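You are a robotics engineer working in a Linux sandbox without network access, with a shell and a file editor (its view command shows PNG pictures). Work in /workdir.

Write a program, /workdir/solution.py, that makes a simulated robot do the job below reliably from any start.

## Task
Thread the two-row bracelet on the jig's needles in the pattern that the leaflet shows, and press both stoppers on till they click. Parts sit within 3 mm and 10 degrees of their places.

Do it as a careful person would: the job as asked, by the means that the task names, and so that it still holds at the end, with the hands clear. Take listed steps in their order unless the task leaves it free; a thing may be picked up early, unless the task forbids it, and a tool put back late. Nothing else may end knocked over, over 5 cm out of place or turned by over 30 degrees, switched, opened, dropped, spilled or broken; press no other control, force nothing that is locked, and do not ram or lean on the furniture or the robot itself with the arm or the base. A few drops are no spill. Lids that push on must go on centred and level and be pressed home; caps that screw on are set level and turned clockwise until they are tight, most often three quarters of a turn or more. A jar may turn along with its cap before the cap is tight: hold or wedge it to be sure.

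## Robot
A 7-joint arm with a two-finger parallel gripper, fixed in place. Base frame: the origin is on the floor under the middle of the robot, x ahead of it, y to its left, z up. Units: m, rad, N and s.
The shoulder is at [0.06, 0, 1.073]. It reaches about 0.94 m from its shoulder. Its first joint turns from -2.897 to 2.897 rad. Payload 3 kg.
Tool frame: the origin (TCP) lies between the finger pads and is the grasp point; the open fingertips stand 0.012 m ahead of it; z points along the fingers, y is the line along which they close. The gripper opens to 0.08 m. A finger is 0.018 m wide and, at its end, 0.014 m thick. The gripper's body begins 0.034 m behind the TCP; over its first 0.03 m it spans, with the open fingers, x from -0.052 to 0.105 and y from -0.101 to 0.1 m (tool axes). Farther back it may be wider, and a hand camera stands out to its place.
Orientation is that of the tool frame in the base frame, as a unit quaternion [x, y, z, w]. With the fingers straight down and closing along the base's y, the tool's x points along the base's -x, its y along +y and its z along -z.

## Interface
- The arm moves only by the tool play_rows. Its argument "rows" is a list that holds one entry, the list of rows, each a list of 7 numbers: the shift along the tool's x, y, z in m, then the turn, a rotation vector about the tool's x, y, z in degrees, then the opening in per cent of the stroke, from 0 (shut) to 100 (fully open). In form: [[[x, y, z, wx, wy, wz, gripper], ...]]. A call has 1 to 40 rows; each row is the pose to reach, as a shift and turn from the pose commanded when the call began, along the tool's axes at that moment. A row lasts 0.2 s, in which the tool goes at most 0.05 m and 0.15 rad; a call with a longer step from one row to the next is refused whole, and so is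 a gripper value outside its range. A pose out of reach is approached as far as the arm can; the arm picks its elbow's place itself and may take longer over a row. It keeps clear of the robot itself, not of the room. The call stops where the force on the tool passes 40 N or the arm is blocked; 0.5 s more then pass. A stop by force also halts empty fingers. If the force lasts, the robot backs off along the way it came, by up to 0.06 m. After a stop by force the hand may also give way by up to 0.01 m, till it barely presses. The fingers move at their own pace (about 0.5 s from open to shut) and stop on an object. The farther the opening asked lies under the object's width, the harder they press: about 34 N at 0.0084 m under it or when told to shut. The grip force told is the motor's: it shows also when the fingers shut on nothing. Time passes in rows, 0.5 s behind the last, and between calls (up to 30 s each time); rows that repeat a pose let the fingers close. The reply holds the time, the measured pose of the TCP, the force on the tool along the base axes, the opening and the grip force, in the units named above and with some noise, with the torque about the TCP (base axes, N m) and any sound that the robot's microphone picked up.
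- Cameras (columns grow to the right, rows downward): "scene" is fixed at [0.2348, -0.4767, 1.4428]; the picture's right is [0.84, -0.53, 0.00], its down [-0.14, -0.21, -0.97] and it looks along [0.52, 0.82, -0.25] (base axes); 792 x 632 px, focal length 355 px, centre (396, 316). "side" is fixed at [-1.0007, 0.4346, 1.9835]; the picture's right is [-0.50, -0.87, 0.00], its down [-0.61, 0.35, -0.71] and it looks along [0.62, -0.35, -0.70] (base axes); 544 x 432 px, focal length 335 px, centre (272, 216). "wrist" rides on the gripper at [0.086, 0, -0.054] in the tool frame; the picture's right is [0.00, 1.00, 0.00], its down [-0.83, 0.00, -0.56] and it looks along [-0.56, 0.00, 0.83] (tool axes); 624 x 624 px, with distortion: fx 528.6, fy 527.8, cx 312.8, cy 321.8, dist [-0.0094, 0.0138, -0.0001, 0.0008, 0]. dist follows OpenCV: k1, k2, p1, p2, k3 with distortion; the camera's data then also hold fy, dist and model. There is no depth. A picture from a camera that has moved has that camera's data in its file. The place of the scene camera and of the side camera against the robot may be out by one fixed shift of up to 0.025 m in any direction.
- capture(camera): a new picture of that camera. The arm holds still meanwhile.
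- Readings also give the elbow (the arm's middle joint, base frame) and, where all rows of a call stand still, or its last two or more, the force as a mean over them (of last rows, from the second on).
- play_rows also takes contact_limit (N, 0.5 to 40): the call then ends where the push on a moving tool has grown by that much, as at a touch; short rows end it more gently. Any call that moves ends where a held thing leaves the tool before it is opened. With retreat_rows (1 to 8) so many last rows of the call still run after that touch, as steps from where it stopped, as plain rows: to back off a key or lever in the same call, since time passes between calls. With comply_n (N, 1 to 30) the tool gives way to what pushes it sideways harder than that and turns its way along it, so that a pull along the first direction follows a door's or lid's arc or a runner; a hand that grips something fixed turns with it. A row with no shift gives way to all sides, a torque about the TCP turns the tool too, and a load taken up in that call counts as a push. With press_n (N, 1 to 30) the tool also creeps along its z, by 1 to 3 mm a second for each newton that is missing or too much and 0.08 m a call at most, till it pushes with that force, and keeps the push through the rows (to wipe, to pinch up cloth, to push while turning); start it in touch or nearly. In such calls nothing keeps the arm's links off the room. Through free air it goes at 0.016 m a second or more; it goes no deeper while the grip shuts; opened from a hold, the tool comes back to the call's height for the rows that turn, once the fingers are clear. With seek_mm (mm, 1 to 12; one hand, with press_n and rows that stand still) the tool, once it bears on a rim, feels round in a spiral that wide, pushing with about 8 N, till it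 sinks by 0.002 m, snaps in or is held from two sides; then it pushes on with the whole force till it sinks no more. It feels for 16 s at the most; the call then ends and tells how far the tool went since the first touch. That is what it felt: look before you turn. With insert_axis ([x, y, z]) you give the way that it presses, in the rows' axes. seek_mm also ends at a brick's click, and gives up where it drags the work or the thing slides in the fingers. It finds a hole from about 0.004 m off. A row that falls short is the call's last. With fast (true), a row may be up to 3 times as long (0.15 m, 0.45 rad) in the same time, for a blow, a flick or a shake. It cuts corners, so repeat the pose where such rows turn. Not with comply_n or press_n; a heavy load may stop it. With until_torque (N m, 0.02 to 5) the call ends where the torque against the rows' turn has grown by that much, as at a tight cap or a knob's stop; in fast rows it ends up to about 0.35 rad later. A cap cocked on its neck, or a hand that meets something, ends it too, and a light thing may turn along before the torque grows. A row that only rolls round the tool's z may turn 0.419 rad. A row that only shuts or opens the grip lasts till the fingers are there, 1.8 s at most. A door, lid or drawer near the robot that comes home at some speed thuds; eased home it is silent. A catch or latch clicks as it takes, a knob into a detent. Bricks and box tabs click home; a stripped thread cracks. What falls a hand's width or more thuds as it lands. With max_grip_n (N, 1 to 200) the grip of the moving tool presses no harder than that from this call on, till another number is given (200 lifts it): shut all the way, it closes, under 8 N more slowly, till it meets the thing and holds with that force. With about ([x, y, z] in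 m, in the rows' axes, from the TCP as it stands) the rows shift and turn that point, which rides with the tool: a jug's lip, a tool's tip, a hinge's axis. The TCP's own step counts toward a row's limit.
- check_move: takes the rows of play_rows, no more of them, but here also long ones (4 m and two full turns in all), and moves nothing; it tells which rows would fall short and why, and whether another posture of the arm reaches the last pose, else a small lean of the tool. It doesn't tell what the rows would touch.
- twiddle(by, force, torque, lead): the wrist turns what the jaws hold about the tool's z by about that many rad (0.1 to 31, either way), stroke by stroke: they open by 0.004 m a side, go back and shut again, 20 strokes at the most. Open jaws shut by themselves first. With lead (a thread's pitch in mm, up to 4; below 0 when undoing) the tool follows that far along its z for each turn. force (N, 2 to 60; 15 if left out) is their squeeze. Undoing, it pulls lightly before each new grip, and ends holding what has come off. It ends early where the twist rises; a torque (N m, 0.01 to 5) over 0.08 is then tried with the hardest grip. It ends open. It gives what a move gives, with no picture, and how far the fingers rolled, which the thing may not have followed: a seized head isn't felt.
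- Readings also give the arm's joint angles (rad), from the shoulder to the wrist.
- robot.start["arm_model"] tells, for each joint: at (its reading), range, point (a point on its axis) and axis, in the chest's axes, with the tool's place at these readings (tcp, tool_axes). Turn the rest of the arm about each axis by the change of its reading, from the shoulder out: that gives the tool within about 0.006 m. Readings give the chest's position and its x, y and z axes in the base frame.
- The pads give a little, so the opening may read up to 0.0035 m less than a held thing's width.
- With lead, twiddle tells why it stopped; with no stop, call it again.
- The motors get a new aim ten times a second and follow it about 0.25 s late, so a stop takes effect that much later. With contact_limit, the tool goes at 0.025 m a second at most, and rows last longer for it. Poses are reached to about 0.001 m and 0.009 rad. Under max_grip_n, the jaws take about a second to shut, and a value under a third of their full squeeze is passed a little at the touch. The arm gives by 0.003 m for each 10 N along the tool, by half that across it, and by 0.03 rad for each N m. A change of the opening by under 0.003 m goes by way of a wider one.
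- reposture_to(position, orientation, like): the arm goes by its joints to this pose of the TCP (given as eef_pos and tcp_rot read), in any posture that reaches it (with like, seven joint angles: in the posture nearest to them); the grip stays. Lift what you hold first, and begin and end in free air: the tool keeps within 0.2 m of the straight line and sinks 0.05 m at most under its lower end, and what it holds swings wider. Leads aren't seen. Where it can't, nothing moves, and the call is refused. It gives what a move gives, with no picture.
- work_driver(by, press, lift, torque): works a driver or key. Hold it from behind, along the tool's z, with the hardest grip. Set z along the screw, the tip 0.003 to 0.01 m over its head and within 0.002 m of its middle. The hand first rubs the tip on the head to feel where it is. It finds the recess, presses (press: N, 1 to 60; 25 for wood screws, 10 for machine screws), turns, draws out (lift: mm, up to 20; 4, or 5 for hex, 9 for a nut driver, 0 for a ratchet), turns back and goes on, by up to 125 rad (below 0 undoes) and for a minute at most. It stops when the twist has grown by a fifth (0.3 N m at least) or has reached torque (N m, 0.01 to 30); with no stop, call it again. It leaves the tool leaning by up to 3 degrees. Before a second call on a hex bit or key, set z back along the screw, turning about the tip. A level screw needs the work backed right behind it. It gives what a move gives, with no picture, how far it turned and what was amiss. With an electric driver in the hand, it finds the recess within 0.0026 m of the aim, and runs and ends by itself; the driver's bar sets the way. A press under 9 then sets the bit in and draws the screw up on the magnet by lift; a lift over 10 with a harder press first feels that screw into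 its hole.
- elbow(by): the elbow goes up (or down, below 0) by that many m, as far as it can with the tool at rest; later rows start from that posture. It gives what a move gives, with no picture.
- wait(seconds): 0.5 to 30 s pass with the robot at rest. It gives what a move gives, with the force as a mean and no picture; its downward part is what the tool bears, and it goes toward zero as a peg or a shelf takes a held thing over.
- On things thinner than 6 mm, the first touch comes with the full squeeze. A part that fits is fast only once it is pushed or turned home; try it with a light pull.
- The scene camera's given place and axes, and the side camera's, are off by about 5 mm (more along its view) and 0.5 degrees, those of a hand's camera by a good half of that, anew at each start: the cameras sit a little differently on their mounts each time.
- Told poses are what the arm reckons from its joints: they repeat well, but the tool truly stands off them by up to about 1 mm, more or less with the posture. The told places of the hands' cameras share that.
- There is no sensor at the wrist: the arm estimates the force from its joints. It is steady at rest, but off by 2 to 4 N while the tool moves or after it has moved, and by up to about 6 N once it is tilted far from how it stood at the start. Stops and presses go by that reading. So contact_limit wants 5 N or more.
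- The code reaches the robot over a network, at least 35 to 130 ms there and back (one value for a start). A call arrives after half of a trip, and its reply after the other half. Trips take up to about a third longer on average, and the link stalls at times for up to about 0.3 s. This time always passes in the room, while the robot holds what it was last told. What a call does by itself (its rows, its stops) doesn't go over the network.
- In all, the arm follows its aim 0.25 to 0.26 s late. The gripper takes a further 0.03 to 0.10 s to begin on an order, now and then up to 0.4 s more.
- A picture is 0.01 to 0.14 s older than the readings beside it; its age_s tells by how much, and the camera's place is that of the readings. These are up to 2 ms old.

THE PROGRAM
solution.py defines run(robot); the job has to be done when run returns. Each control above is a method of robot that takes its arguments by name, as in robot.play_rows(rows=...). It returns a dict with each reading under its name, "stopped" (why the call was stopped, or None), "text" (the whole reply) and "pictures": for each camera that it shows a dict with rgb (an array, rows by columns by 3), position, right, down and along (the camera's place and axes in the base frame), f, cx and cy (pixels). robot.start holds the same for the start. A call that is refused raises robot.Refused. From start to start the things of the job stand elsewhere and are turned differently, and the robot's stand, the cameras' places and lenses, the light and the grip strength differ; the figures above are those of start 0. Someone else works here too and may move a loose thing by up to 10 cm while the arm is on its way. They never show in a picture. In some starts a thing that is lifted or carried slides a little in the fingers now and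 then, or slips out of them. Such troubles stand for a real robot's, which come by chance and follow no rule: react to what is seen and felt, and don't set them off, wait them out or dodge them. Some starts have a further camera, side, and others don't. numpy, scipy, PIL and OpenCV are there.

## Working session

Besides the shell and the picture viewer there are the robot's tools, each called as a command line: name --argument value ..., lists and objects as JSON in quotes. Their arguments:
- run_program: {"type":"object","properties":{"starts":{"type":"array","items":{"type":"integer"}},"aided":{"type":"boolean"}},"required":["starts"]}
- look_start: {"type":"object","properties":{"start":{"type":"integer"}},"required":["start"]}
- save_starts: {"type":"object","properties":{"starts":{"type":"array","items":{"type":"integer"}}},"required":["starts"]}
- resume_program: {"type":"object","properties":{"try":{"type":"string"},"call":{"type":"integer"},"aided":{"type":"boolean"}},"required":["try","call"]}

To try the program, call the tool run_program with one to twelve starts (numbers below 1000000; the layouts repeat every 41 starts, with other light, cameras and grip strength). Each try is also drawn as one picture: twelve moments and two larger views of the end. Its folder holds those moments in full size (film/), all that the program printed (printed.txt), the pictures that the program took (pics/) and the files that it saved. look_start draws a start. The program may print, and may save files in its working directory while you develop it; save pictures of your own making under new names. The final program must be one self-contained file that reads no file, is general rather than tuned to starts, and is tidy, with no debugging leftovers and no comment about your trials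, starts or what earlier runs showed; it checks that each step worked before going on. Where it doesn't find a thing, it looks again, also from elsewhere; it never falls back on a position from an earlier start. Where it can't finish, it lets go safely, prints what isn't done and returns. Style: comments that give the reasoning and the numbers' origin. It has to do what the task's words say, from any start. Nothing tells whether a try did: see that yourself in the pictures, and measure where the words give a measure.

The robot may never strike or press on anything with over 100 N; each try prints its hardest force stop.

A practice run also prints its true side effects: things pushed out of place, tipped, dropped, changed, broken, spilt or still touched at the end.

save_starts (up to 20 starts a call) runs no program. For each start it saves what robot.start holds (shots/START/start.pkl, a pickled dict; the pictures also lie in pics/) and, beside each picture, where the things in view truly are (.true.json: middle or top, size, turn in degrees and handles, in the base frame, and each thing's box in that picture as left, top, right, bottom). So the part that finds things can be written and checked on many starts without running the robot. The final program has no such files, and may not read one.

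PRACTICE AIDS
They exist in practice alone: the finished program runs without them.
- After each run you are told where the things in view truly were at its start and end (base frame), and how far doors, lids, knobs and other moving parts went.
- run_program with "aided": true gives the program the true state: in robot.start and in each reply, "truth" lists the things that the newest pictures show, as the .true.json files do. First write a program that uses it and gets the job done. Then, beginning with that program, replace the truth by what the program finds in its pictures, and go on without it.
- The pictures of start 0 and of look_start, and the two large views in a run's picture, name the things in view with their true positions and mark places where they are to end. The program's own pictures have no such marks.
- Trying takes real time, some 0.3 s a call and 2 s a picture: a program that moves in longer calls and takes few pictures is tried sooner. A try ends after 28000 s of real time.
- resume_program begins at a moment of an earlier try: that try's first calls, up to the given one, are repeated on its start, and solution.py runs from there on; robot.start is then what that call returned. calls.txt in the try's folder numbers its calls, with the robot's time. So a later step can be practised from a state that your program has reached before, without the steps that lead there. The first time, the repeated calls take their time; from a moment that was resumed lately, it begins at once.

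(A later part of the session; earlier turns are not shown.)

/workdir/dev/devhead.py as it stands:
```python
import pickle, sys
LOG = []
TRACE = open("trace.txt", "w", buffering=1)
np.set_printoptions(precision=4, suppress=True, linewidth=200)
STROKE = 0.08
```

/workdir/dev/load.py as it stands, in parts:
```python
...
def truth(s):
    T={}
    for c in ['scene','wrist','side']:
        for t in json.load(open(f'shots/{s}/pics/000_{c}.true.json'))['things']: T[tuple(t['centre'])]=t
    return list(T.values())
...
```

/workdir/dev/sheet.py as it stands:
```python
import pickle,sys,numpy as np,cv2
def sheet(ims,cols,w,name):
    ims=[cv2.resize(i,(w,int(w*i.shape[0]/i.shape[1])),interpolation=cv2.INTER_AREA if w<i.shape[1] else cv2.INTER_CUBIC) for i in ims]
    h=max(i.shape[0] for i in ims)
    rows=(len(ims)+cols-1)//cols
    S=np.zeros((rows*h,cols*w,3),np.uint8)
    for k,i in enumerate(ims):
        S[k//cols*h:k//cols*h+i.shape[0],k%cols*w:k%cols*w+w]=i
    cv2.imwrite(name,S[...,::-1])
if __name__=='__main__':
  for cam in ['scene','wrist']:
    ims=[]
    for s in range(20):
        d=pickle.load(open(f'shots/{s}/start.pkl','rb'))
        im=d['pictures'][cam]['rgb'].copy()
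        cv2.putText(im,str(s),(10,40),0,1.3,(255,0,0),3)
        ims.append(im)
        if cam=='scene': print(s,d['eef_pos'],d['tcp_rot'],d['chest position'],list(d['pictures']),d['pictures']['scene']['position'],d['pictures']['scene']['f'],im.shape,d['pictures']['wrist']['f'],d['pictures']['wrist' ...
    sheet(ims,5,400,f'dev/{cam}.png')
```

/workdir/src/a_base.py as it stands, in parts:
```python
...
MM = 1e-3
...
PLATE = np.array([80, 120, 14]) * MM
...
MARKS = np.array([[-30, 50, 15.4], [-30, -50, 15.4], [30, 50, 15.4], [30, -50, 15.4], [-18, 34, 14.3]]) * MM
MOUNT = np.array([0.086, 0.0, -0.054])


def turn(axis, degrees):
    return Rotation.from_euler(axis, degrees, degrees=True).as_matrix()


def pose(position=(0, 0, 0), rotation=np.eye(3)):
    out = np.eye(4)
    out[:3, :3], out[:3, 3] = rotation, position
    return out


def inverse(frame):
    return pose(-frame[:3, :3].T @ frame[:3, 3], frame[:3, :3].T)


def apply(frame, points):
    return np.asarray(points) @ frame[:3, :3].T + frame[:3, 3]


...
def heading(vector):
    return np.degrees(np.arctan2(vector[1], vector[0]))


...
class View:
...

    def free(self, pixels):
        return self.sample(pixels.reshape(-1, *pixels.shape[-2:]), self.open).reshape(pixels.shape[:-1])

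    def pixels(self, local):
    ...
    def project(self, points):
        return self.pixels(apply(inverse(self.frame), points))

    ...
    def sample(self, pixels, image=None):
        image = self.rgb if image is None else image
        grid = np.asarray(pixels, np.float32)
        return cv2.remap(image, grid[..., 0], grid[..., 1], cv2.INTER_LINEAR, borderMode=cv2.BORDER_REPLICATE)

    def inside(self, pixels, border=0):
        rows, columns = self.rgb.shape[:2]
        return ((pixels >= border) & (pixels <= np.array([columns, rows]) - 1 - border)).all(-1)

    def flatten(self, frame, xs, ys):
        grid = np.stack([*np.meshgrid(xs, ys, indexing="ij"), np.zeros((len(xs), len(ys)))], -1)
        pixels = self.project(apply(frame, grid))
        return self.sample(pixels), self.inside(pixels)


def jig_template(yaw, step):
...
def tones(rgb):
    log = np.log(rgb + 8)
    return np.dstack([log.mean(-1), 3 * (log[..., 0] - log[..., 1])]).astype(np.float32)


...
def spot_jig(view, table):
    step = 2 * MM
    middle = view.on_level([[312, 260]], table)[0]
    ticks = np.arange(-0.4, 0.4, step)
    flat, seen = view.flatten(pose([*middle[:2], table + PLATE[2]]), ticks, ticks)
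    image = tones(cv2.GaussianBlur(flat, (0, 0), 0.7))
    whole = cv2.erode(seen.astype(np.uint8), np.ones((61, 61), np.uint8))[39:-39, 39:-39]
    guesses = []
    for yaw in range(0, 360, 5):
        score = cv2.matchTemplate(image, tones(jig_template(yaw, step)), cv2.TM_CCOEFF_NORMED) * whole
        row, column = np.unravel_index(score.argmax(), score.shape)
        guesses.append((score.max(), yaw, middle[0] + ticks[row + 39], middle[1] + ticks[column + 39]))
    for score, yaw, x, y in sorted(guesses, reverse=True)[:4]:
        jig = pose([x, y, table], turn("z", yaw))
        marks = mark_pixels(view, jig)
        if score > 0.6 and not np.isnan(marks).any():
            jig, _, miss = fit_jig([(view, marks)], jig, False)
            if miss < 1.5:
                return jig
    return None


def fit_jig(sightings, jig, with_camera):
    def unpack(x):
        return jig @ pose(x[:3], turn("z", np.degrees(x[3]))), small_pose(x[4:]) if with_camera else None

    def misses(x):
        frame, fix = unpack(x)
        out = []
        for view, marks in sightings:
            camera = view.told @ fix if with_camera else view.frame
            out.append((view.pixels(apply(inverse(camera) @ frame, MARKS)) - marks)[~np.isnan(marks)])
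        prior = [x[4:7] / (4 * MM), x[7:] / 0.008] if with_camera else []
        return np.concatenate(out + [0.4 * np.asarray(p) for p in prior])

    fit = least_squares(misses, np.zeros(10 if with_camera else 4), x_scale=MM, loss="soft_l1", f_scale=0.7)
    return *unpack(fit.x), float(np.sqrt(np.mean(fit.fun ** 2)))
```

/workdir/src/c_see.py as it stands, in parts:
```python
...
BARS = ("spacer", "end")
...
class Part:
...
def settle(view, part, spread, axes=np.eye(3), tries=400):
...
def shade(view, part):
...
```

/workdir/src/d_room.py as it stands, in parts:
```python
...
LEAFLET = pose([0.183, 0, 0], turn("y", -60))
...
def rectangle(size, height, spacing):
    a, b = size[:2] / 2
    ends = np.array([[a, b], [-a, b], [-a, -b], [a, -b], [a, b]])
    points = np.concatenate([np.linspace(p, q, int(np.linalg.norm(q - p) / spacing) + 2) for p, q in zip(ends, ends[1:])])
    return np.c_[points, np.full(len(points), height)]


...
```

```bash
cd /workdir && cat src/d_room.py dev/exp1.py dev/load.py dev/show.py
```

```text
def boxes(*spans):
    spans = np.array(spans, float).reshape(-1, 3, 2) * MM
    return spans.mean(2), (spans[..., 1] - spans[..., 0]) / 2


BODY = boxes([-24, 24, -102, 102, -64, -34], [-33, 33, -104, 104, -105, -64], [-53, -30, -30, 30, -100, -45],
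             [62, 96, -20, 20, -80, -43], [30, 106, -20, 20, -100, -58], [-46, 46, -95, 95, -160, -100],
             [-50, 50, -50, 50, -270, -160])
SHOULDER = np.array([0.06, 0.0, 1.073])
WRIST_BACK, WRIST_ASIDE = 0.207, 0.088
WALL, FRONT = 0.615, -0.198
LEAFLET = pose([0.183, 0, 0], turn("y", -60))
TRAY, TRAY_FLOOR = np.array([184, 264]) * MM, 4 * MM
NEEDLE_TIP, STACK_FOOT = 172 * MM, 20 * MM
TRAVEL = 0.215


def fingers(jaw):
    half = jaw / 2 / MM
    return boxes(*[[-x, x, *sorted((side * half, side * (half + thick))), back, front]
                   for side in (-1, 1) for x, thick, back, front in ((9, 14, -10, 12), (11, 27, -36, -10))])


def box_gap(solid, points):
    over = abs(points[..., None, :] - solid[0]) - solid[1]
    return (np.linalg.norm(np.maximum(over, 0), axis=-1) + np.minimum(over.max(-1), 0)).min(-1)


def box_corners(solid):
    return np.array([middle + corners(2 * half) for middle, half in zip(*solid)])


def into(frames, points):
    return (points - frames[:, None, :3, 3]) @ frames[:, :3, :3]


def out_of(frames, points):
    return points @ frames[:, :3, :3].transpose(0, 2, 1) + frames[:, None, :3, 3]


def rectangle(size, height, spacing):
    a, b = size[:2] / 2
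    ends = np.array([[a, b], [-a, b], [-a, -b], [a, -b], [a, b]])
    points = np.concatenate([np.linspace(p, q, int(np.linalg.norm(q - p) / spacing) + 2) for p, q in zip(ends, ends[1:])])
    return np.c_[points, np.full(len(points), height)]


def wrist(frames):
    along = frames[:, :3, 2]
    joint = frames[:, :3, 3] - WRIST_BACK * along
    line = joint - SHOULDER
    span = np.linalg.norm(line, axis=1, keepdims=True)
    elbow = SHOULDER + 0.42 * line + np.sqrt(np.maximum(0.327 ** 2 - (0.42 * span) ** 2, 0)) * UP
    aside = joint - elbow
    aside -= (aside * along).sum(1, keepdims=True) * along
    flat = line * [1, 1, 0]
    aside += 0.3 * flat * ((aside * flat).sum(1, keepdims=True) < 0.03 * span)
    aside -= (aside * along).sum(1, keepdims=True) * along
    aside /= np.linalg.norm(aside, axis=1, keepdims=True)
    return joint - WRIST_ASIDE * aside, aside


def reach_margin(frames):
    centre, aside = wrist(frames)
    span = np.linalg.norm(centre - SHOULDER, axis=1)
    roll = np.degrees(np.arctan2((aside * frames[:, :3, 1]).sum(1), -(aside * frames[:, :3, 0]).sum(1)))
    return np.minimum.reduce([0.716 - span, span - 0.2, (160 - abs(wrap(roll + 45))) * MM])


class Room:
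    def __init__(self, jig):
        self.jig, self.trays, self.parts = jig, [], []
        self.stack = STACK_FOOT

    def local(self, points):
        return apply(inverse(self.jig), points)

    def floor(self, point):
        if (abs(self.local(point)[:2]) < PLATE[:2] / 2).all():
            return self.jig[2, 3] + PLATE[2]
        inside = any((abs(apply(inverse(tray), point)[:2]) < TRAY / 2).all() for tray in self.trays)
        return self.jig[2, 3] + TRAY_FLOOR * inside

    def wall_gap(self, points):
        local = self.local(points)
        sheet = np.maximum(apply(inverse(LEAFLET), local)[..., 2], abs(local[..., 1]) - 0.215)
        return np.minimum((WALL - local[..., 0] - abs(local[..., 1])) / np.sqrt(2), sheet)

    def hand_wall_gap(self, frames):
        points = np.concatenate([box_corners(BODY).reshape(-1, 3), rectangle(np.array([66, 208]) * MM, -0.05, 0.03)])
        return self.wall_gap(out_of(frames, points)).min(1)

    def obstacles(self, without=None):
        heights = np.arange(STACK_FOOT, NEEDLE_TIP + 4 * MM, 4 * MM)
        needles = np.array([[0, y, z] for y in (-PITCH / 2, PITCH / 2) for z in heights])
        groups = [(apply(self.jig, needles), np.where(needles[:, 2] < self.stack, 12 * MM, 2 * MM)),
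                  (apply(self.jig, rectangle(PLATE - 4 * MM, PLATE[2] - 2 * MM, 4 * MM)), 2 * MM),
                  (apply(self.jig, rectangle(PLATE - 4 * MM, PLATE[2] / 2, 4 * MM)), 2 * MM)]
        groups += [(apply(tray, rectangle(TRAY, 5.5 * MM, 4 * MM)), 3.5 * MM) for tray in self.trays]
        for part in self.parts:
            if part is not without and part.kind in BARS:
                groups += [(apply(part.frame, rectangle(part.size, z, 4 * MM)), 0.0) for z in part.size[2] * np.array([-0.3, 0.5])]
            elif part is not without:
                groups.append((part.at[None], 9.5 * MM if part.kind != "stopper" else 8.5 * MM))
        return np.concatenate([g[0] for g in groups]), np.concatenate([np.broadcast_to(g[1], len(g[0])) for g in groups])

    def body_gap(self, frames, without=None):
        points, radii = self.obstacles(without)
        lowest = out_of(frames, box_corners(BODY).reshape(-1, 3))[..., 2].min(1) - self.jig[2, 3]
        near = (np.linalg.norm(points[:, :2] - frames[:, :2, 3].mean(0), axis=1) < 0.3) & (points[:, 2] + radii > self.jig[2, 3] + lowest.min() - 0.02)
        gap = np.minimum(self.hand_wall_gap(frames), lowest)
        if near.any():
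            gap = np.minimum(gap, (box_gap(BODY, into(frames, points[near])) - radii[near]).min(1))
        centre, aside = wrist(frames)
        axis = np.cross(frames[:, :3, 2], aside)
        for y in (-PITCH / 2, PITCH / 2):
            offset = apply(self.jig, [0, y, NEEDLE_TIP + 4 * MM]) - centre
            slide = np.clip((offset * axis).sum(1, keepdims=True), -0.1, 0.1)
            gap = np.minimum(gap, np.linalg.norm(offset - slide * axis, axis=1) - 0.055)
        return gap


def find_trays(views, jig):
    xs, ys = np.arange(-0.19, 0.18, MM), np.arange(-0.56, 0.56, MM)
    votes, looks = np.zeros((2, len(xs), len(ys)))
    for view in views:
        grid = apply(jig, np.stack([*np.meshgrid(xs, ys, indexing="ij"), np.full(votes.shape, 6 * MM)], -1))
        pixels = view.project(grid)
        rays = grid - view.frame[:3, 3]
        weight = view.free(pixels) * (rays[..., 2] / np.linalg.norm(rays, axis=-1)) ** 40
        tint = view.sample(pixels, view.tint)
        votes += weight * (tint.sum(-1) < -0.08)
        looks += weight
    felt = (votes > looks / 2) & (WALL - 0.03 - xs[:, None] - abs(ys) > 0)
    labels, count = ndimage.label(ndimage.binary_opening(felt, np.ones((9, 9))))
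    trays = []
    for index in range(1, count + 1):
        patch = (labels == index).astype(np.uint8)
        if 0.6 < patch.sum() * MM ** 2 / TRAY.prod() < 1.2:
            (column, row), (width, height), angle = cv2.minAreaRect(cv2.findNonZero(patch))
            trays.append(jig @ pose([xs[0] + row * MM, ys[0] + column * MM, 0], turn("z", -wrap(angle, 90))))
            print("tray", round(width, 1), round(height, 1), round(angle, 1))  # DEV
    return trays

def sight(arm, point, rotation, distance, row=0.0):
    camera = rotation @ arm.mount[:3, :3]
    ray = camera @ np.array([0, row, 1.0]); ray /= np.linalg.norm(ray)
    return pose(point - distance * ray - rotation @ arm.mount[:3, 3], rotation)

def run(robot):
    arm = Arm(robot)
    jig = None
    for az in (15, 50, -25):
        now = heading(arm.aim[:3, 3])
        n = int(abs(az - now) // 25) + 1
        arm.move(*[pose(turn("z", a) @ [0.45, 0, 1.17], hand(a, 8)) for a in np.linspace(now, az, n + 1)[1:]])
        jig = spot_jig(arm.look(f"search{az}"), TABLE_GUESS)
        if jig is not None:
            break
    if jig is None:
        pickle.dump(LOG, open("log.pkl", "wb")); print("nojig"); return
    J = heading(jig[:3, 0])
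    arm.move(sight(arm, apply(jig, [0.26, 0, 0.12]), hand(J, -15), 0.45, -0.12)); arm.look("leaf")
    S = []
    for yaw, pitch, x, z in ((-60, 0, 0, 0.215), (0, 0, 0, 0.215), (55, 0, 0, 0.215), (170, 0, 0, 0.215), (125, 0, 0, 0.215), (90, -20, 0.08, 0.215), (90, 25, -0.07, 0.225)):
        arm.move(pose(apply(jig, [0, 0, z]) + hand(J + yaw)[:, 0] * x, hand(J + yaw, pitch)))
        v = arm.look(f"cal{yaw}_{pitch}"); S.append((v, mark_pixels(v, jig)))
    jig, arm.fix, miss = fit_jig(S, jig, True)
    print("jig", jig[:3, 3], round(heading(jig[:3, 0]),2), round(miss,2))
    room = Room(jig)
    for y in (-0.38, -0.19, 0, 0.19, 0.38):
        for pitch in (24, 16, 8, 0, -8):
            T = sight(arm, apply(jig, [-0.015, y, 0]), hand(J, pitch), 0.39, -0.1)
            if reach_margin(T[None])[0] > 0.01 and room.hand_wall_gap(T[None])[0] > 0.02: break
        ok = arm.move(T); arm.look(f"sur{y}")
        if not ok: print("short", y, pitch)
    LOG[0][1]["jig"] = jig
    pickle.dump(LOG, open("log.pkl", "wb"))
import glob,sys,pickle,json,time,re
sys.path.insert(0,'dev')
from sheet import sheet
STROKE=0.08
for f in sorted(glob.glob('src/*.py')): exec(compile(open(f).read(),f,'exec'))
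np.set_printoptions(precision=2,suppress=True,linewidth=180)
def truth(s):
    T={}
    for c in ['scene','wrist','side']:
        for t in json.load(open(f'shots/{s}/pics/000_{c}.true.json'))['things']: T[tuple(t['centre'])]=t
    return list(T.values())
def draw(im,view,part,k=1,col=(255,0,255)):
    for p in view.project(apply(part.frame,part.outline(view)[0])): cv2.circle(im,(int((p[0]+.5)*k*16-8),int((p[1]+.5)*k*16-8)),12,col,-1,cv2.LINE_AA,4)
def crop(view,part,r=40,size=200,text='',col=(255,0,255)):
    k=size/(2*r);c=np.round(view.project(part.at)).astype(int)
    im=cv2.getRectSubPix(view.rgb.astype(np.uint8),(2*r,2*r),(c[0]-0.5,c[1]-0.5));im=cv2.resize(im,(size,size),interpolation=cv2.INTER_CUBIC)
    for p in view.project(apply(part.frame,part.outline(view)[0])):
        q=(p-(c-r)+.5)*k-.5; cv2.circle(im,(int(q[0]*16),int(q[1]*16)),10,col,-1,cv2.LINE_AA,4)
    for i,t in enumerate(text.split('\n')): cv2.putText(im,t,(2,12+13*i),0,0.42,(255,255,0),1)
    return im
import pickle,sys,cv2
sys.path.insert(0,'dev')
from sheet import sheet
L=pickle.load(open(sys.argv[1]+'/log.pkl','rb'))
sel=sys.argv[2].split(',') if len(sys.argv)>2 and sys.argv[2]!='all' else None
ims=[]
for tag,r in L:
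    if sel and tag not in sel: continue
    for c,p in r['pictures'].items():
        im=p['rgb'].copy(); cv2.putText(im,tag,(5,25),0,0.8,(255,0,0),2); ims.append(im)
sheet(ims,int(sys.argv[3]) if len(sys.argv)>3 else 3,int(sys.argv[4]) if len(sys.argv)>4 else 624,'dev/a.png')
```

View /workdir/start0/pics/000_scene.png

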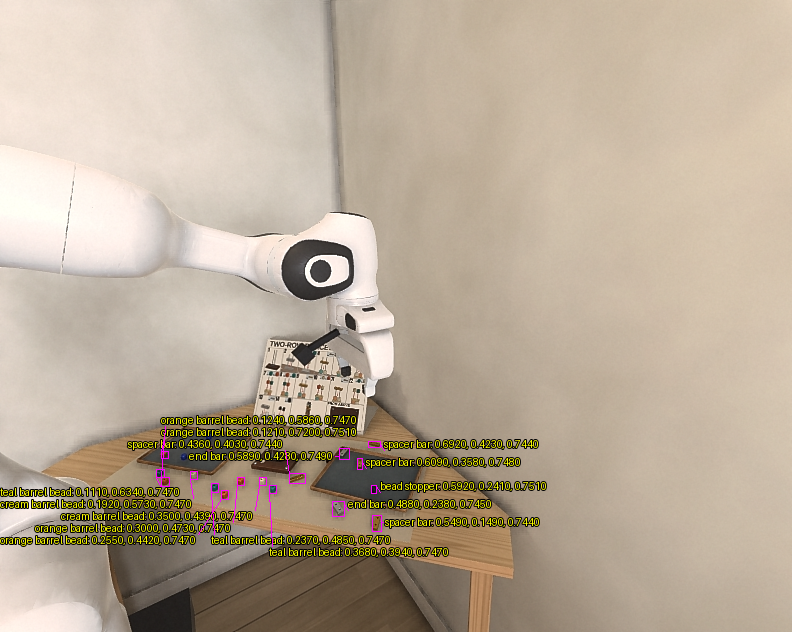

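```bash
cd /workdir && cat dev/sheet.py; ls runs; python dev/show.py runs/009_start8 all 3 500
```

```text
import pickle,sys,numpy as np,cv2
def sheet(ims,cols,w,name):
    ims=[cv2.resize(i,(w,int(w*i.shape[0]/i.shape[1])),interpolation=cv2.INTER_AREA if w<i.shape[1] else cv2.INTER_CUBIC) for i in ims]
    h=max(i.shape[0] for i in ims)
    rows=(len(ims)+cols-1)//cols
    S=np.zeros((rows*h,cols*w,3),np.uint8)
    for k,i in enumerate(ims):
        S[k//cols*h:k//cols*h+i.shape[0],k%cols*w:k%cols*w+w]=i
    cv2.imwrite(name,S[...,::-1])
if __name__=='__main__':
  for cam in ['scene','wrist']:
    ims=[]
    for s in range(20):
        d=pickle.load(open(f'shots/{s}/start.pkl','rb'))
        im=d['pictures'][cam]['rgb'].copy()
        cv2.putText(im,str(s),(10,40),0,1.3,(255,0,0),3)
        ims.append(im)
        if cam=='scene': print(s,d['eef_pos'],d['tcp_rot'],d['chest position'],list(d['pictures']),d['pictures']['scene']['position'],d['pictures']['scene']['f'],im.shape,d['pictures']['wrist']['f'],d['pictures']['wrist']['rgb'].shape)
    sheet(ims,5,400,f'dev/{cam}.png')
002_start1
004_start1
005_start1
006_start1
007_start0
007_start2
007_start5
007_start9
008_start0
009_start11
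009_start13
009_start15
009_start16
009_start19
009_start23
009_start3
009_start4
009_start7
009_start8
```

View /workdir/dev/a.png

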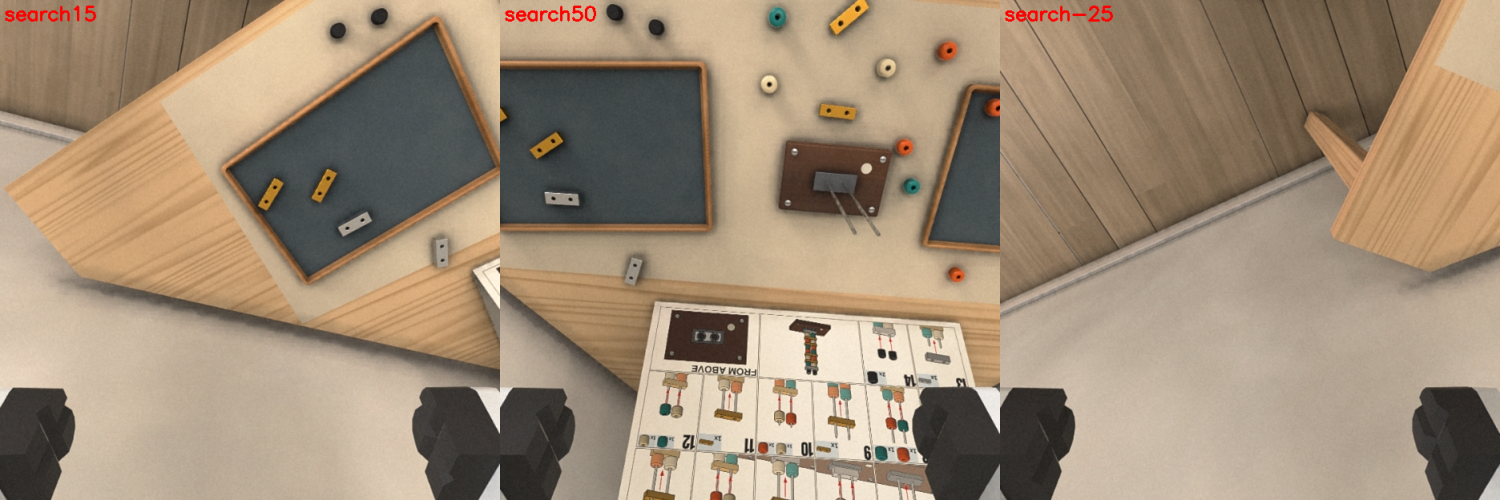

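```bash
cd /workdir && cat > dev/t.py <<'E'
exec(open('dev/load.py').read())
L=pickle.load(open('runs/009_start8/log.pkl','rb'))
v=View(L[1][1]['pictures']['wrist'])
jig=pose([0.25,0.454,0.74],turn('z',45))
for t in truth(8):
    if 'jig' in t['name']: print(t)
import builtins
old=mark_pixels
def mark_pixels(v,j):
    m=old(v,j); print(j[:3,3],heading(j[:3,0]),m.ravel()); return m
print(spot_jig(v,0.74))
L=pickle.load(open('runs/008_start0/log.pkl','rb')); print([t for t,_ in L])
E
python dev/t.py; python dev/show.py runs/008_start0 Spre,Slow,Sshut,Sabove,Sin,Srel,Olow,front 4 440
```

```text
[0.52 0.52 0.74] 45.00000000000001 [   nan    nan    nan    nan 298.62 446.1  214.05 440.4  287.98 407.88]
[0.52 0.52 0.74] 50.00000000000001 [   nan    nan    nan    nan 298.6  446.1  214.03 440.41 287.97 407.88]
[0.52 0.52 0.74] -135.0 [214.05 440.4  298.62 446.1     nan    nan    nan    nan    nan    nan]
[0.52 0.52 0.74] -130.0 [214.03 440.41 298.6  446.1     nan    nan    nan    nan    nan    nan]
None
['Spre', 'Slow', 'Sshut', 'Sabove', 'Sin', 'Srel', 'Gpre', 'Glow', 'Gshut', 'Opre', 'Olow', 'Oshut', 'Oup', 'front']
```

View /workdir/dev/a.png

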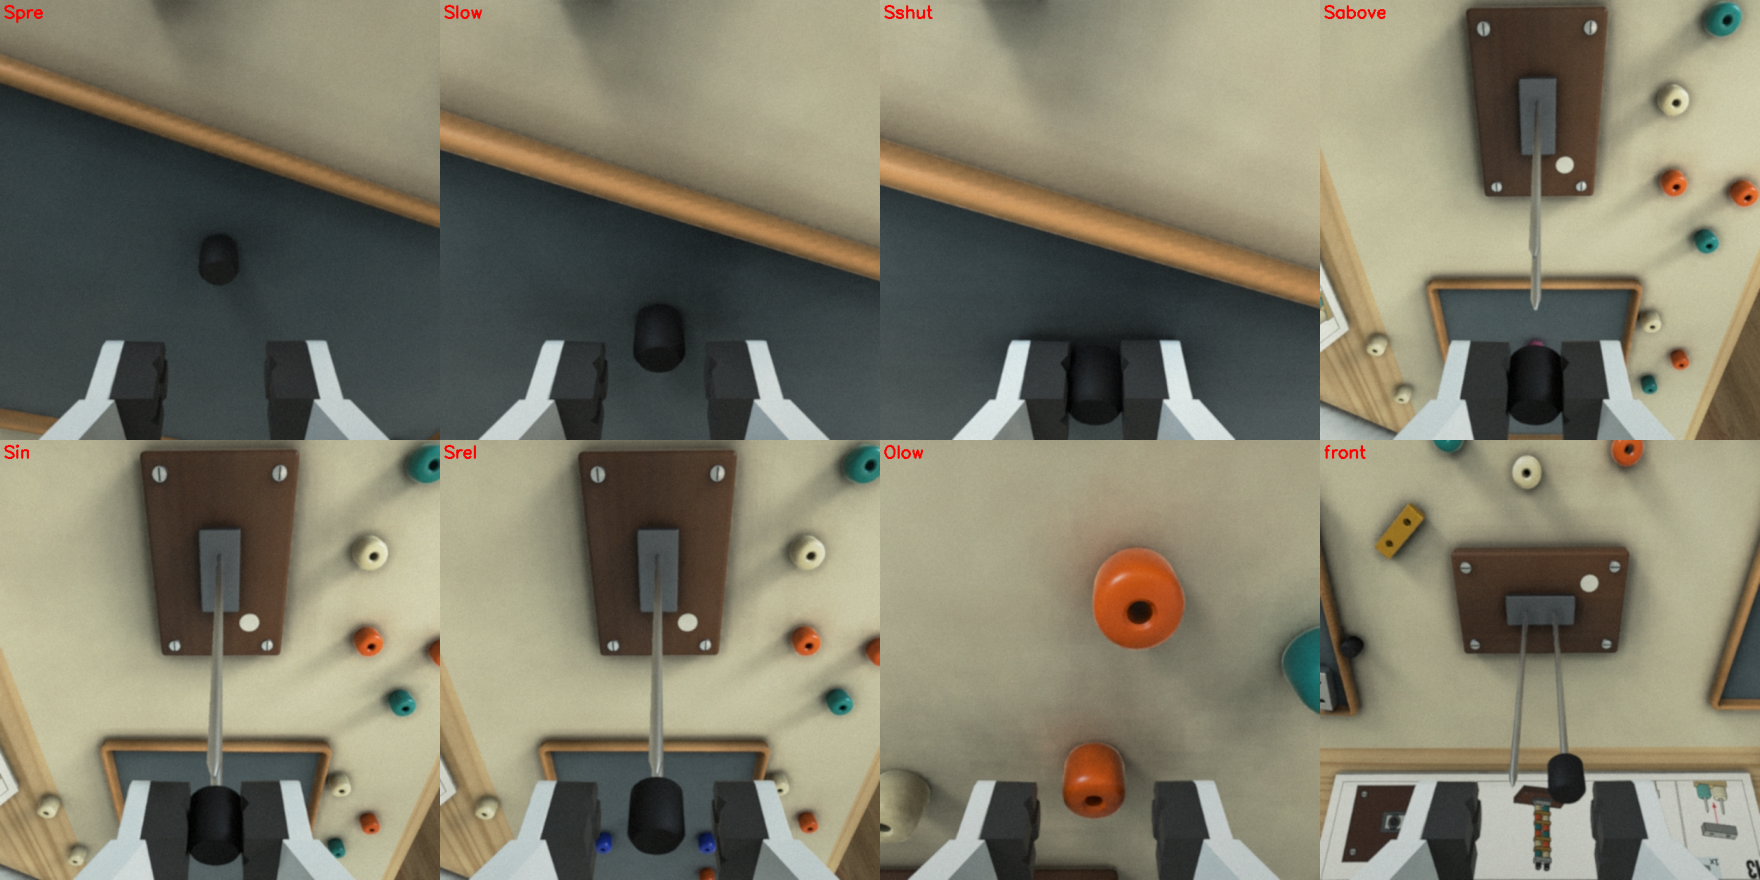

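```bash
cd /workdir && cat > dev/t.py <<'E'
exec(open('dev/load.py').read())
rows=[]
for run in sorted(glob.glob('runs/00[79]_start*')):
    L=pickle.load(open(run+'/log.pkl','rb')); s=int(run.split('start')[1])
    if 'jig' not in L[0][1]: continue
    jig=L[0][1]['jig']; fix=L[-1][1]['fix']
    V={t:View(r['pictures']['wrist'],fix) for t,r in L}
    ring=apply(jig,rectangle(PLATE+0.04,0,0.004))
    cols=np.concatenate([v.sample(v.project(ring)[None])[0][v.inside(v.project(ring))] for t,v in V.items() if t.startswith('cal')])
    mat=np.median(cols,0)
    print(s,'mat',mat,[np.median(v.sample(v.project(ring)[None])[0],0)[1] for t,v in V.items() if t.startswith('cal')])
    for t in truth(s):
        n=t['name']
        kind='spacer' if 'spacer' in n else 'end' if 'end bar' in n else 'stopper' if 'stopper' in n else n.split()[0] if 'bead' in n else None
        if kind is None: continue
        for tag,v in V.items():
            if not tag.startswith('sur'): continue
            px=v.project(np.array(t['centre']))
            if not v.inside(px,25) or px[1]>470: continue
            yaw=t.get('turn',0)
            if isinstance(yaw,list): yaw=yaw[-1]
            p=Part(kind,pose(t['centre'],turn('z',yaw)))
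            settle(v,p,[.002,.002,0,0,0,0.1*(kind in BARS)])
            c=np.log((shade(v,p)+4)/(mat+4))
            rows.append((s,kind,c[0]-c[1],c[1]-c[2],c.mean(),p.support,p.bore,*(p.at-t['centre'])[:2]*1e3))
pickle.dump(rows,open('dev/cols.pkl','wb'))
print(t)
for k in sorted(set(r[1] for r in rows)):
    a=np.array([r[2:] for r in rows if r[1]==k]); print(k,len(a)); print(np.percentile(a,[0,5,50,95,100],axis=0))
E
time python dev/t.py
```

```text
0 mat [130.85 128.1  108.04] [np.float32(139.67188), np.float32(122.03125), np.float32(127.875), np.float32(121.21875), np.float32(131.86719), np.float32(117.52832), np.float32(139.50879), np.float32(134.49414)]
2 mat [148.47 144.69 129.08] [np.float32(149.51172), np.float32(149.41602), np.float32(143.66455), np.float32(156.68896), np.float32(147.14258), np.float32(139.84131), np.float32(135.70996), np.float32(146.8125)]
5 mat [150.09 136.45 110.96] [np.float32(143.3877), np.float32(129.55957), np.float32(134.98438), np.float32(139.40869), np.float32(148.73438), np.float32(122.98633), np.float32(137.25195), np.float32(144.79688)]
9 mat [171.64 155.59 136.11] [np.float32(163.81738), np.float32(145.04785), np.float32(147.97559), np.float32(168.00684), np.float32(162.69727), np.float32(154.53809), np.float32(160.6123), np.float32(159.39062)]
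11 mat [179.74 164.02 132.74] [np.float32(156.35889), np.float32(158.6211), np.float32(167.70361), np.float32(160.5), np.float32(176.58594), np.float32(165.89941), np.float32(177.39453)]
13 mat [146.75 141.75 126.27] [np.float32(147.2539), np.float32(143.74414), np.float32(131.5039), np.float32(136.32812), np.float32(123.953125), np.float32(152.53516), np.float32(137.49951)]
15 mat [129.44 124.96 108.28] [np.float32(132.82275), np.float32(124.53906), np.float32(120.134766), np.float32(138.8501), np.float32(129.88672), np.float32(118.70703), np.float32(117.45996)]
16 mat [155.34 147.65 123.23] [np.float32(149.21875), np.float32(137.48633), np.float32(143.1875), np.float32(142.84375), np.float32(144.6499), np.float32(156.64746), np.float32(159.55469)]
19 mat [143.7  140.31 121.05] [np.float32(130.22461), np.float32(151.1836), np.float32(134.6748), np.float32(146.92188), np.float32(148.375), np.float32(144.72754), np.float32(128.1875)]
23 mat [160.64 155.78 130.49] [np.float32(150.39258), np.float32(155.59814), np.float32(154.18555), np.float32(150.4375), np.float32(163.875), np.float32(163.95508), np.float32(153.38281)]
3 mat [174.51 157.6  133.73] [np.float32(157.95312), np.float32(164.04297), np.float32(148.69873), np.float32(156.22266), np.float32(150.23047), np.float32(166.71973), np.float32(150.27344)]
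4 mat [152.73 141.31 121.56] [np.float32(148.45215), np.float32(139.81836), np.float32(135.26465), np.float32(135.91895), np.float32(135.19531), np.float32(151.07812), np.float32(152.32812)]
7 mat [166.52 158.16 142.93] [np.float32(155.78125), np.float32(158.48096), np.float32(162.76807), np.float32(160.33008), np.float32(154.4502), np.float32(163.30957), np.float32(149.52441)]
{'name': 'end bar', 'centre': [0.339, -0.7, 0.745], 'size': [0.039, 0.014, 0.01], 'yaw': -2.0, 'tilt': 0, 'foot_top_z': [0.74, 0.75]}
cream 88
[[-0.04 -0.13 -0.95  0.33  0.01 -2.56 -5.84]
 [-0.01  0.06 -0.05  0.62  0.9  -1.85 -1.8 ]
 [ 0.02  0.08  0.15  0.89  0.95  0.29  0.24]
 [ 0.03  0.1   0.3   0.98  0.96  2.54  2.13]
 [ 0.04  0.1   0.39  0.99  0.97 10.34  3.45]]
end 30
[[ -0.2   -0.2   -0.92  -0.21   0.   -14.45 -11.13]
 [ -0.14  -0.17  -0.63  -0.04   0.04 -14.16  -9.89]
 [ -0.05  -0.1   -0.03   0.35   0.5   -0.99  -0.4 ]
 [ -0.01   0.     0.21   0.91   0.96   3.91   4.55]
 [  0.01   0.     0.26   0.95   0.96   7.51  10.5 ]]
orange 98
[[ 0.7   0.62 -0.9   0.77  0.8  -3.06 -3.06]
 [ 0.73  0.65 -0.76  0.82  0.84 -1.82 -1.46]
 [ 0.75  0.71 -0.58  0.9   0.92 -0.2   0.34]
 [ 0.78  0.79 -0.44  0.97  0.96  1.93  1.89]
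 [ 0.79  0.81 -0.36  0.98  0.97  5.51  2.55]]
spacer 94
[[ -0.22  -0.21  -1.24  -0.15  -0.05 -15.37 -14.27]
 [ -0.17   0.01  -1.01  -0.06  -0.01 -11.06  -4.99]
 [  0.21   0.8   -0.44   0.33   0.48  -0.81  -0.22]
 [  0.25   0.91  -0.05   0.87   0.94   6.48   4.83]
 [  0.3    0.93   0.21   0.92   0.96  58.5    9.94]]
stopper 6
[[-0.07 -0.16 -1.5   0.58  0.   -2.44  0.54]
 [-0.07 -0.16 -1.48  0.58  0.   -2.17  0.58]
 [-0.06 -0.15 -1.36  0.67  0.    0.22  1.23]
 [-0.06 -0.14 -1.25  0.79  0.    1.11  3.08]
 [-0.06 -0.14 -1.24  0.82  0.    1.36  3.28]]
teal 64
[[-1.23 -0.14 -0.92  0.76  0.8  -2.84 -2.77]
 [-1.18 -0.12 -0.81  0.81  0.86 -1.69 -1.41]
 [-1.09 -0.11 -0.65  0.87  0.92 -0.    0.28]
 [-1.02 -0.09 -0.53  0.96  0.96  2.04  2.85]
 [-0.9  -0.08 -0.45  0.97  0.97  3.29  4.68]]
real	0m5.221s
user	0m5.194s
sys	0m0.188s
```

```bash
cd /workdir && cat > dev/t.py <<'E'
exec(open('dev/load.py').read())
ims=[]
for run in sorted(glob.glob('runs/00[79]_start*')):
    L=pickle.load(open(run+'/log.pkl','rb')); s=int(run.split('start')[1])
    if 'jig' not in L[0][1]: continue
    jig=L[0][1]['jig']; fix=L[-1][1]['fix']
    V={t:View(r['pictures']['wrist'],fix) for t,r in L}
    v=V['leaf']
    flat,seen=v.flatten(jig@LEAFLET,np.arange(0.36,-0.02,-0.0005),np.arange(0.25,-0.25,-0.0005))
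    ims.append(np.clip(flat,0,255).astype(np.uint8))
sheet(ims[:12],4,480,'dev/a.png')
cv2.imwrite('dev/b.png',ims[3][...,::-1])
E
time python dev/t.py
```

```text
real	0m1.410s
user	0m1.343s
sys	0m0.282s
```

View /workdir/dev/a.png

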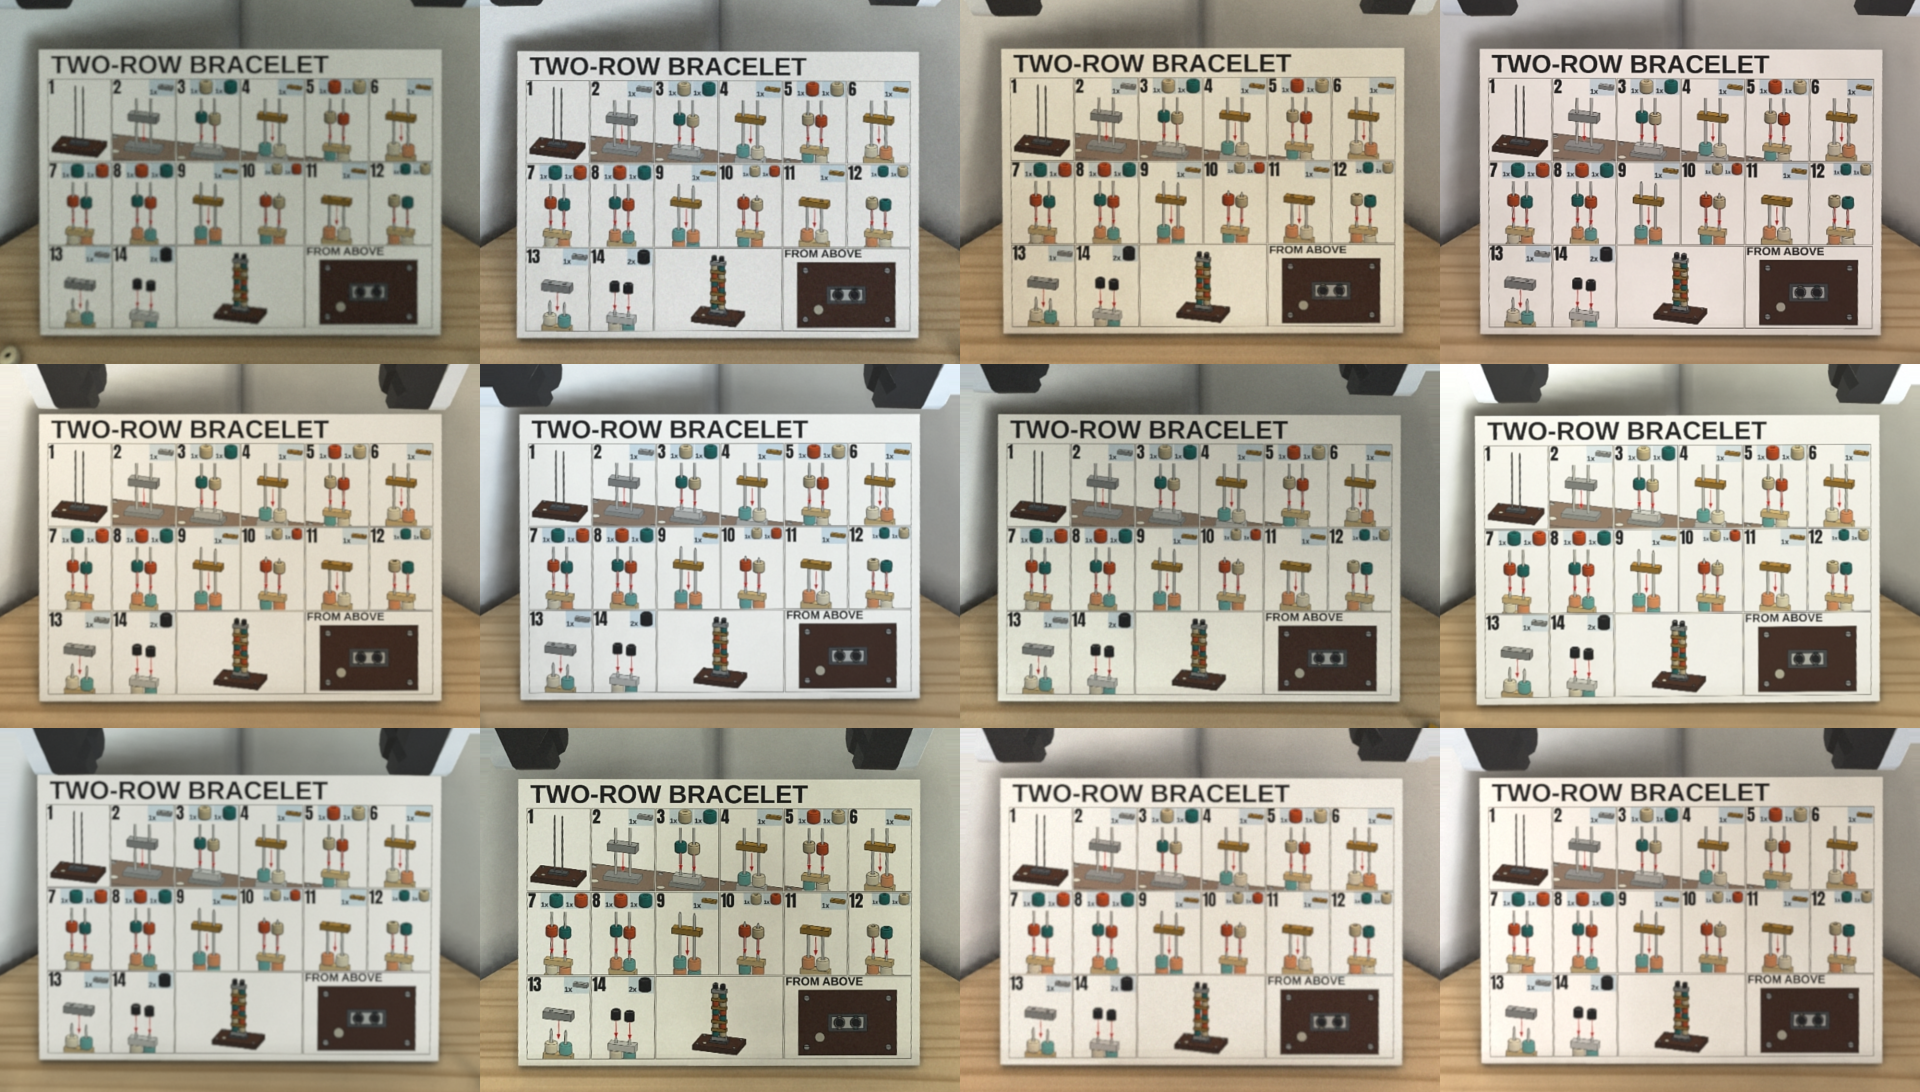

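View /workdir/dev/b.png

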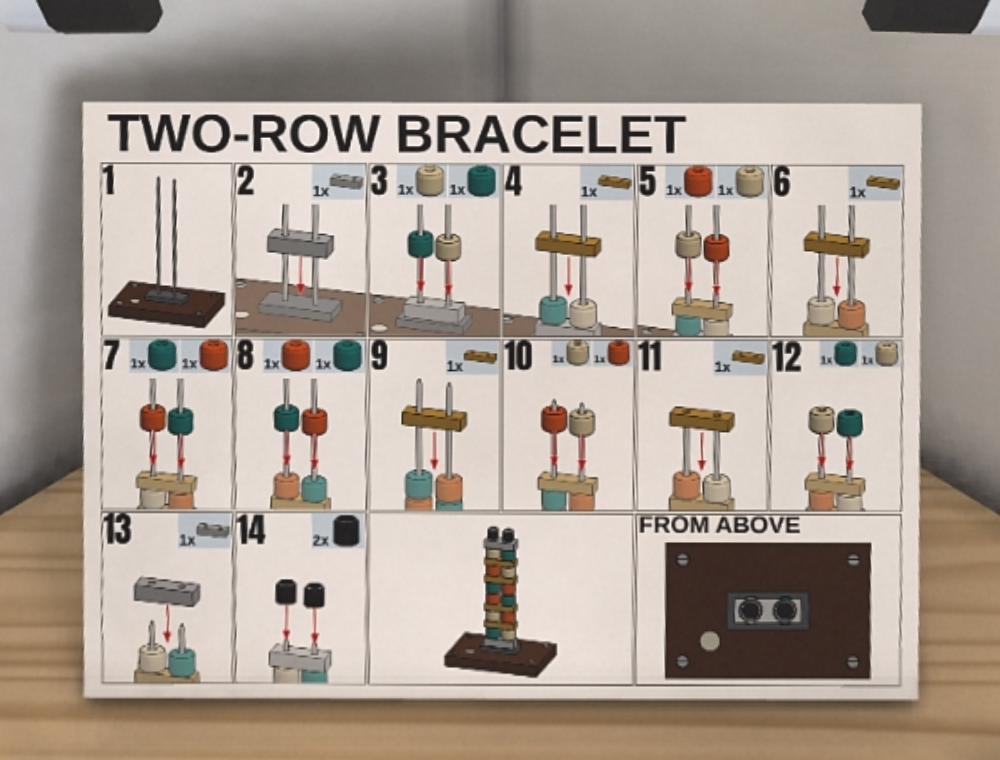

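```bash
cd /workdir && python - <<'E'
import re
s=open('src/a_base.py').read()
s=s.replace('''MOUNT = np.array([0.086, 0.0, -0.054])
''','''STROKE = 80 * MM
''')
s=s.replace('''    def free(self, pixels):''','''    def cover(self, points, margin):
        local = apply(inverse(self.frame), points)
        if (local[:, 2] > 0.01).any():
            hull = cv2.convexHull(self.pixels(local).astype(np.int32))
            cv2.fillConvexPoly(self.open, hull, 0)
            cv2.polylines(self.open, [hull], True, 0, 2 * margin + 1)

    def free(self, pixels):''')
old=s[s.index('    guesses = []\n'):s.index('def fit_jig')]
new='''    yaws = np.arange(0, 360, 5)
    scores = np.array([cv2.matchTemplate(image, tones(jig_template(yaw, step)), cv2.TM_CCOEFF_NORMED) * whole
                       for yaw in yaws])
    top = scores.max(0)
    peaks = np.argwhere((top == ndimage.maximum_filter(top, 25)) & (top > 0.55))
    for row, column in sorted(peaks, key=lambda peak: -top[tuple(peak)])[:4]:
        for yaw in yaws[scores[:, row, column].argmax()] + np.array([0, 180]):
            jig = pose([middle[0] + ticks[row + 39], middle[1] + ticks[column + 39], table], turn("z", yaw))
            marks = mark_pixels(view, jig)
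            if np.isfinite(marks[4, 0]) and np.isfinite(marks[:, 0]).sum() >= 4:
                jig, _, miss = fit_jig([(view, marks)], jig, False)
                if miss < 1.5:
                    return jig
    return None


'''
s=s.replace(old,new)
open('src/a_base.py','w').write(s)
E
sed -i '/^STROKE/d' dev/devhead.py
cat > src/e_leaf.py <<'E'


PANEL = np.array([66.9, 86.8]) * MM
GRID_TOP = 0.278
PRINTED = {"end": (0.0, 0.0, -0.6), "spacer": (0.3, 0.9, -0.9), "teal": (-1.0, 0.0, -1.1), "cream": (0.05, 0.2, -0.4),
           "orange": (0.9, 0.7, -1.0), "stopper": (0.0, 0.0, -1.9), "paper": (0, 0, 0)}


def tint(rgb, white):
    log = np.log((rgb + 4) / (white + 4))
    return np.stack([log[..., 0] - log[..., 1], log[..., 1] - log[..., 2], log.mean(-1)], -1)


def nearest_colour(colour, palette):
    gaps = {kind: np.linalg.norm((colour - sample) * [1, 1, 0.3]) for kind, sample in palette.items()}
    kind = min(gaps, key=gaps.get)
    return kind, gaps[kind]


def comb(profile, first, spacing, count):
    tries = [shift + scale * spacing * (np.arange(count) - (count - 1) / 2) + first + spacing * (count - 1) / 2
             for shift in np.arange(-0.35, 0.35, 0.004) * spacing for scale in np.arange(0.95, 1.05, 0.004)]
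    return max(tries, key=lambda lines: np.interp(lines, np.arange(len(profile)), profile).sum())


def read_leaflet(view, jig):
    step, top, left = 0.5 * MM, GRID_TOP + 0.04, 0.25
    flat, _ = view.flatten(jig @ LEAFLET, np.arange(top, -0.02, -step), np.arange(left, -left, -step))
    grey = np.log(flat.mean(-1) + 4)
    ink = cv2.morphologyEx(grey, cv2.MORPH_BLACKHAT, np.ones((9, 9)))
    columns = comb(np.median(ink, 0), (left - 3 * PANEL[0]) / step, PANEL[0] / step, 7)
    rows = comb(np.median(ink, 1), (top - GRID_TOP) / step, PANEL[1] / step, 4)

    def colour(row, column):
        return np.median(cv2.getRectSubPix(flat, (11, 11), (column, row)), (0, 1))

    steps = []
    for panel in range(1, 14):
        row, column = rows[panel // 6], columns[panel % 6:][:2].mean()
        paper = colour(row + 35 * MM / step, column + 26 * MM / step)
        pair = [tint(colour(row + down * MM / step, column + aside * MM / step), paper) for down, aside in ((40, -7.2), (41.5, 6.8))]
        DEBUG.append(pair)  # DEV
        steps.append(tuple(nearest_colour(c, PRINTED)[0] for c in pair))
    return steps
E
cat > dev/t.py <<'E'
exec(open('dev/load.py').read())
TRUE=[('end','end'),('teal','cream'),('spacer',)*2,('cream','orange'),('spacer',)*2,('orange','teal'),('teal','orange'),('spacer',)*2,('orange','cream'),('spacer',)*2,('cream','teal'),('end',)*2,('stopper',)*2]
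C={}
for run in sorted(glob.glob('runs/00[79]_start*')):
    L=pickle.load(open(run+'/log.pkl','rb')); s=int(run.split('start')[1])
    for t,r in L:
        if t.startswith('search'):
            t0=time.time(); j=spot_jig(View(r['pictures']['wrist']),0.74); print(s,t,None if j is None else (j[:3,3]*1e3,round(heading(j[:3,0]),1)),round(time.time()-t0,2))
    if 'jig' not in L[0][1]: continue
    jig=L[0][1]['jig']; fix=L[-1][1]['fix']
    V={t:View(r['pictures']['wrist'],fix) for t,r in L}
    DEBUG=[]
    st=read_leaflet(V['leaf'],jig); print('   ',st==TRUE)
    for p,k in zip(DEBUG,TRUE):
        for a,b in zip(p,k): C.setdefault(b,[]).append(a)
for k,a in C.items(): print(k,*np.percentile(a,[0,50,100],axis=0))
E
time python dev/t.py
```

```text
0 search0 None 0.81
0 search45 (array([404.73, 505.51, 745.23]), np.float64(45.3)) 0.77
    False
2 search0 None 0.79
2 search45 (array([354.27, 458.59, 741.78]), np.float64(44.7)) 0.79
    True
5 search0 None 0.78
5 search45 (array([504.99, 284.83, 739.69]), np.float64(0.2)) 0.8
    True
9 search0 (array([ 502.46, -207.14,  743.28]), np.float64(-44.9)) 0.78
    True
11 search15 (array([578.73, 140.54, 732.38]), np.float64(-0.4)) 0.8
    False
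13 search15 None 0.78
13 search50 (array([349.41, 455.9 , 743.57]), np.float64(44.9)) 0.78
    False
15 search15 (array([504.84, -66.89, 740.96]), np.float64(-0.0)) 0.8
    True
16 search15 (array([611.87, 106.93, 737.8 ]), np.float64(-0.1)) 0.79
    False
19 search15 None 0.74
19 search50 None 0.76
19 search-25 (array([ 456.78, -408.96,  734.6 ]), np.float64(-45.3)) 0.76
    False
23 search15 (array([505.16, 144.69, 736.33]), np.float64(0.1)) 0.8
    True
3 search15 (array([607.39,  38.82, 740.22]), np.float64(0.1)) 0.83
    False
4 search15 None 0.8
4 search50 (array([405.53, 405.03, 738.51]), np.float64(45.0)) 0.79
    False
7 search15 None 0.78
7 search50 None 0.79
7 search-25 (array([ 408.84, -404.1 ,  746.77]), np.float64(-44.8)) 0.8
    False
8 search15 None 0.79
8 search50 (array([253.81, 450.68, 745.61]), np.float64(45.1)) 0.8
8 search-25 None 0.76
end [-0.04 -0.04 -0.74] [-0.02 -0.   -0.67] [ 0.    0.02 -0.06]
teal [-0.93 -0.03 -1.34] [-0.87  0.01 -1.25] [-0.79  0.04 -1.2 ]
cream [ 0.05  0.16 -0.6 ] [ 0.07  0.2  -0.52] [ 0.09  0.24 -0.46]
spacer [ 0.16  0.32 -1.05] [ 0.23  0.63 -0.99] [ 0.26  0.68 -0.83]
orange [ 0.74  0.48 -1.2 ] [ 0.8   0.53 -1.15] [ 0.82  0.58 -1.08]
stopper [-0.04 -0.08 -1.72] [ 0.05 -0.02 -1.4 ] [ 0.11  0.04 -0.56]
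real	0m22.095s
user	0m21.964s
sys	0m0.360s
```

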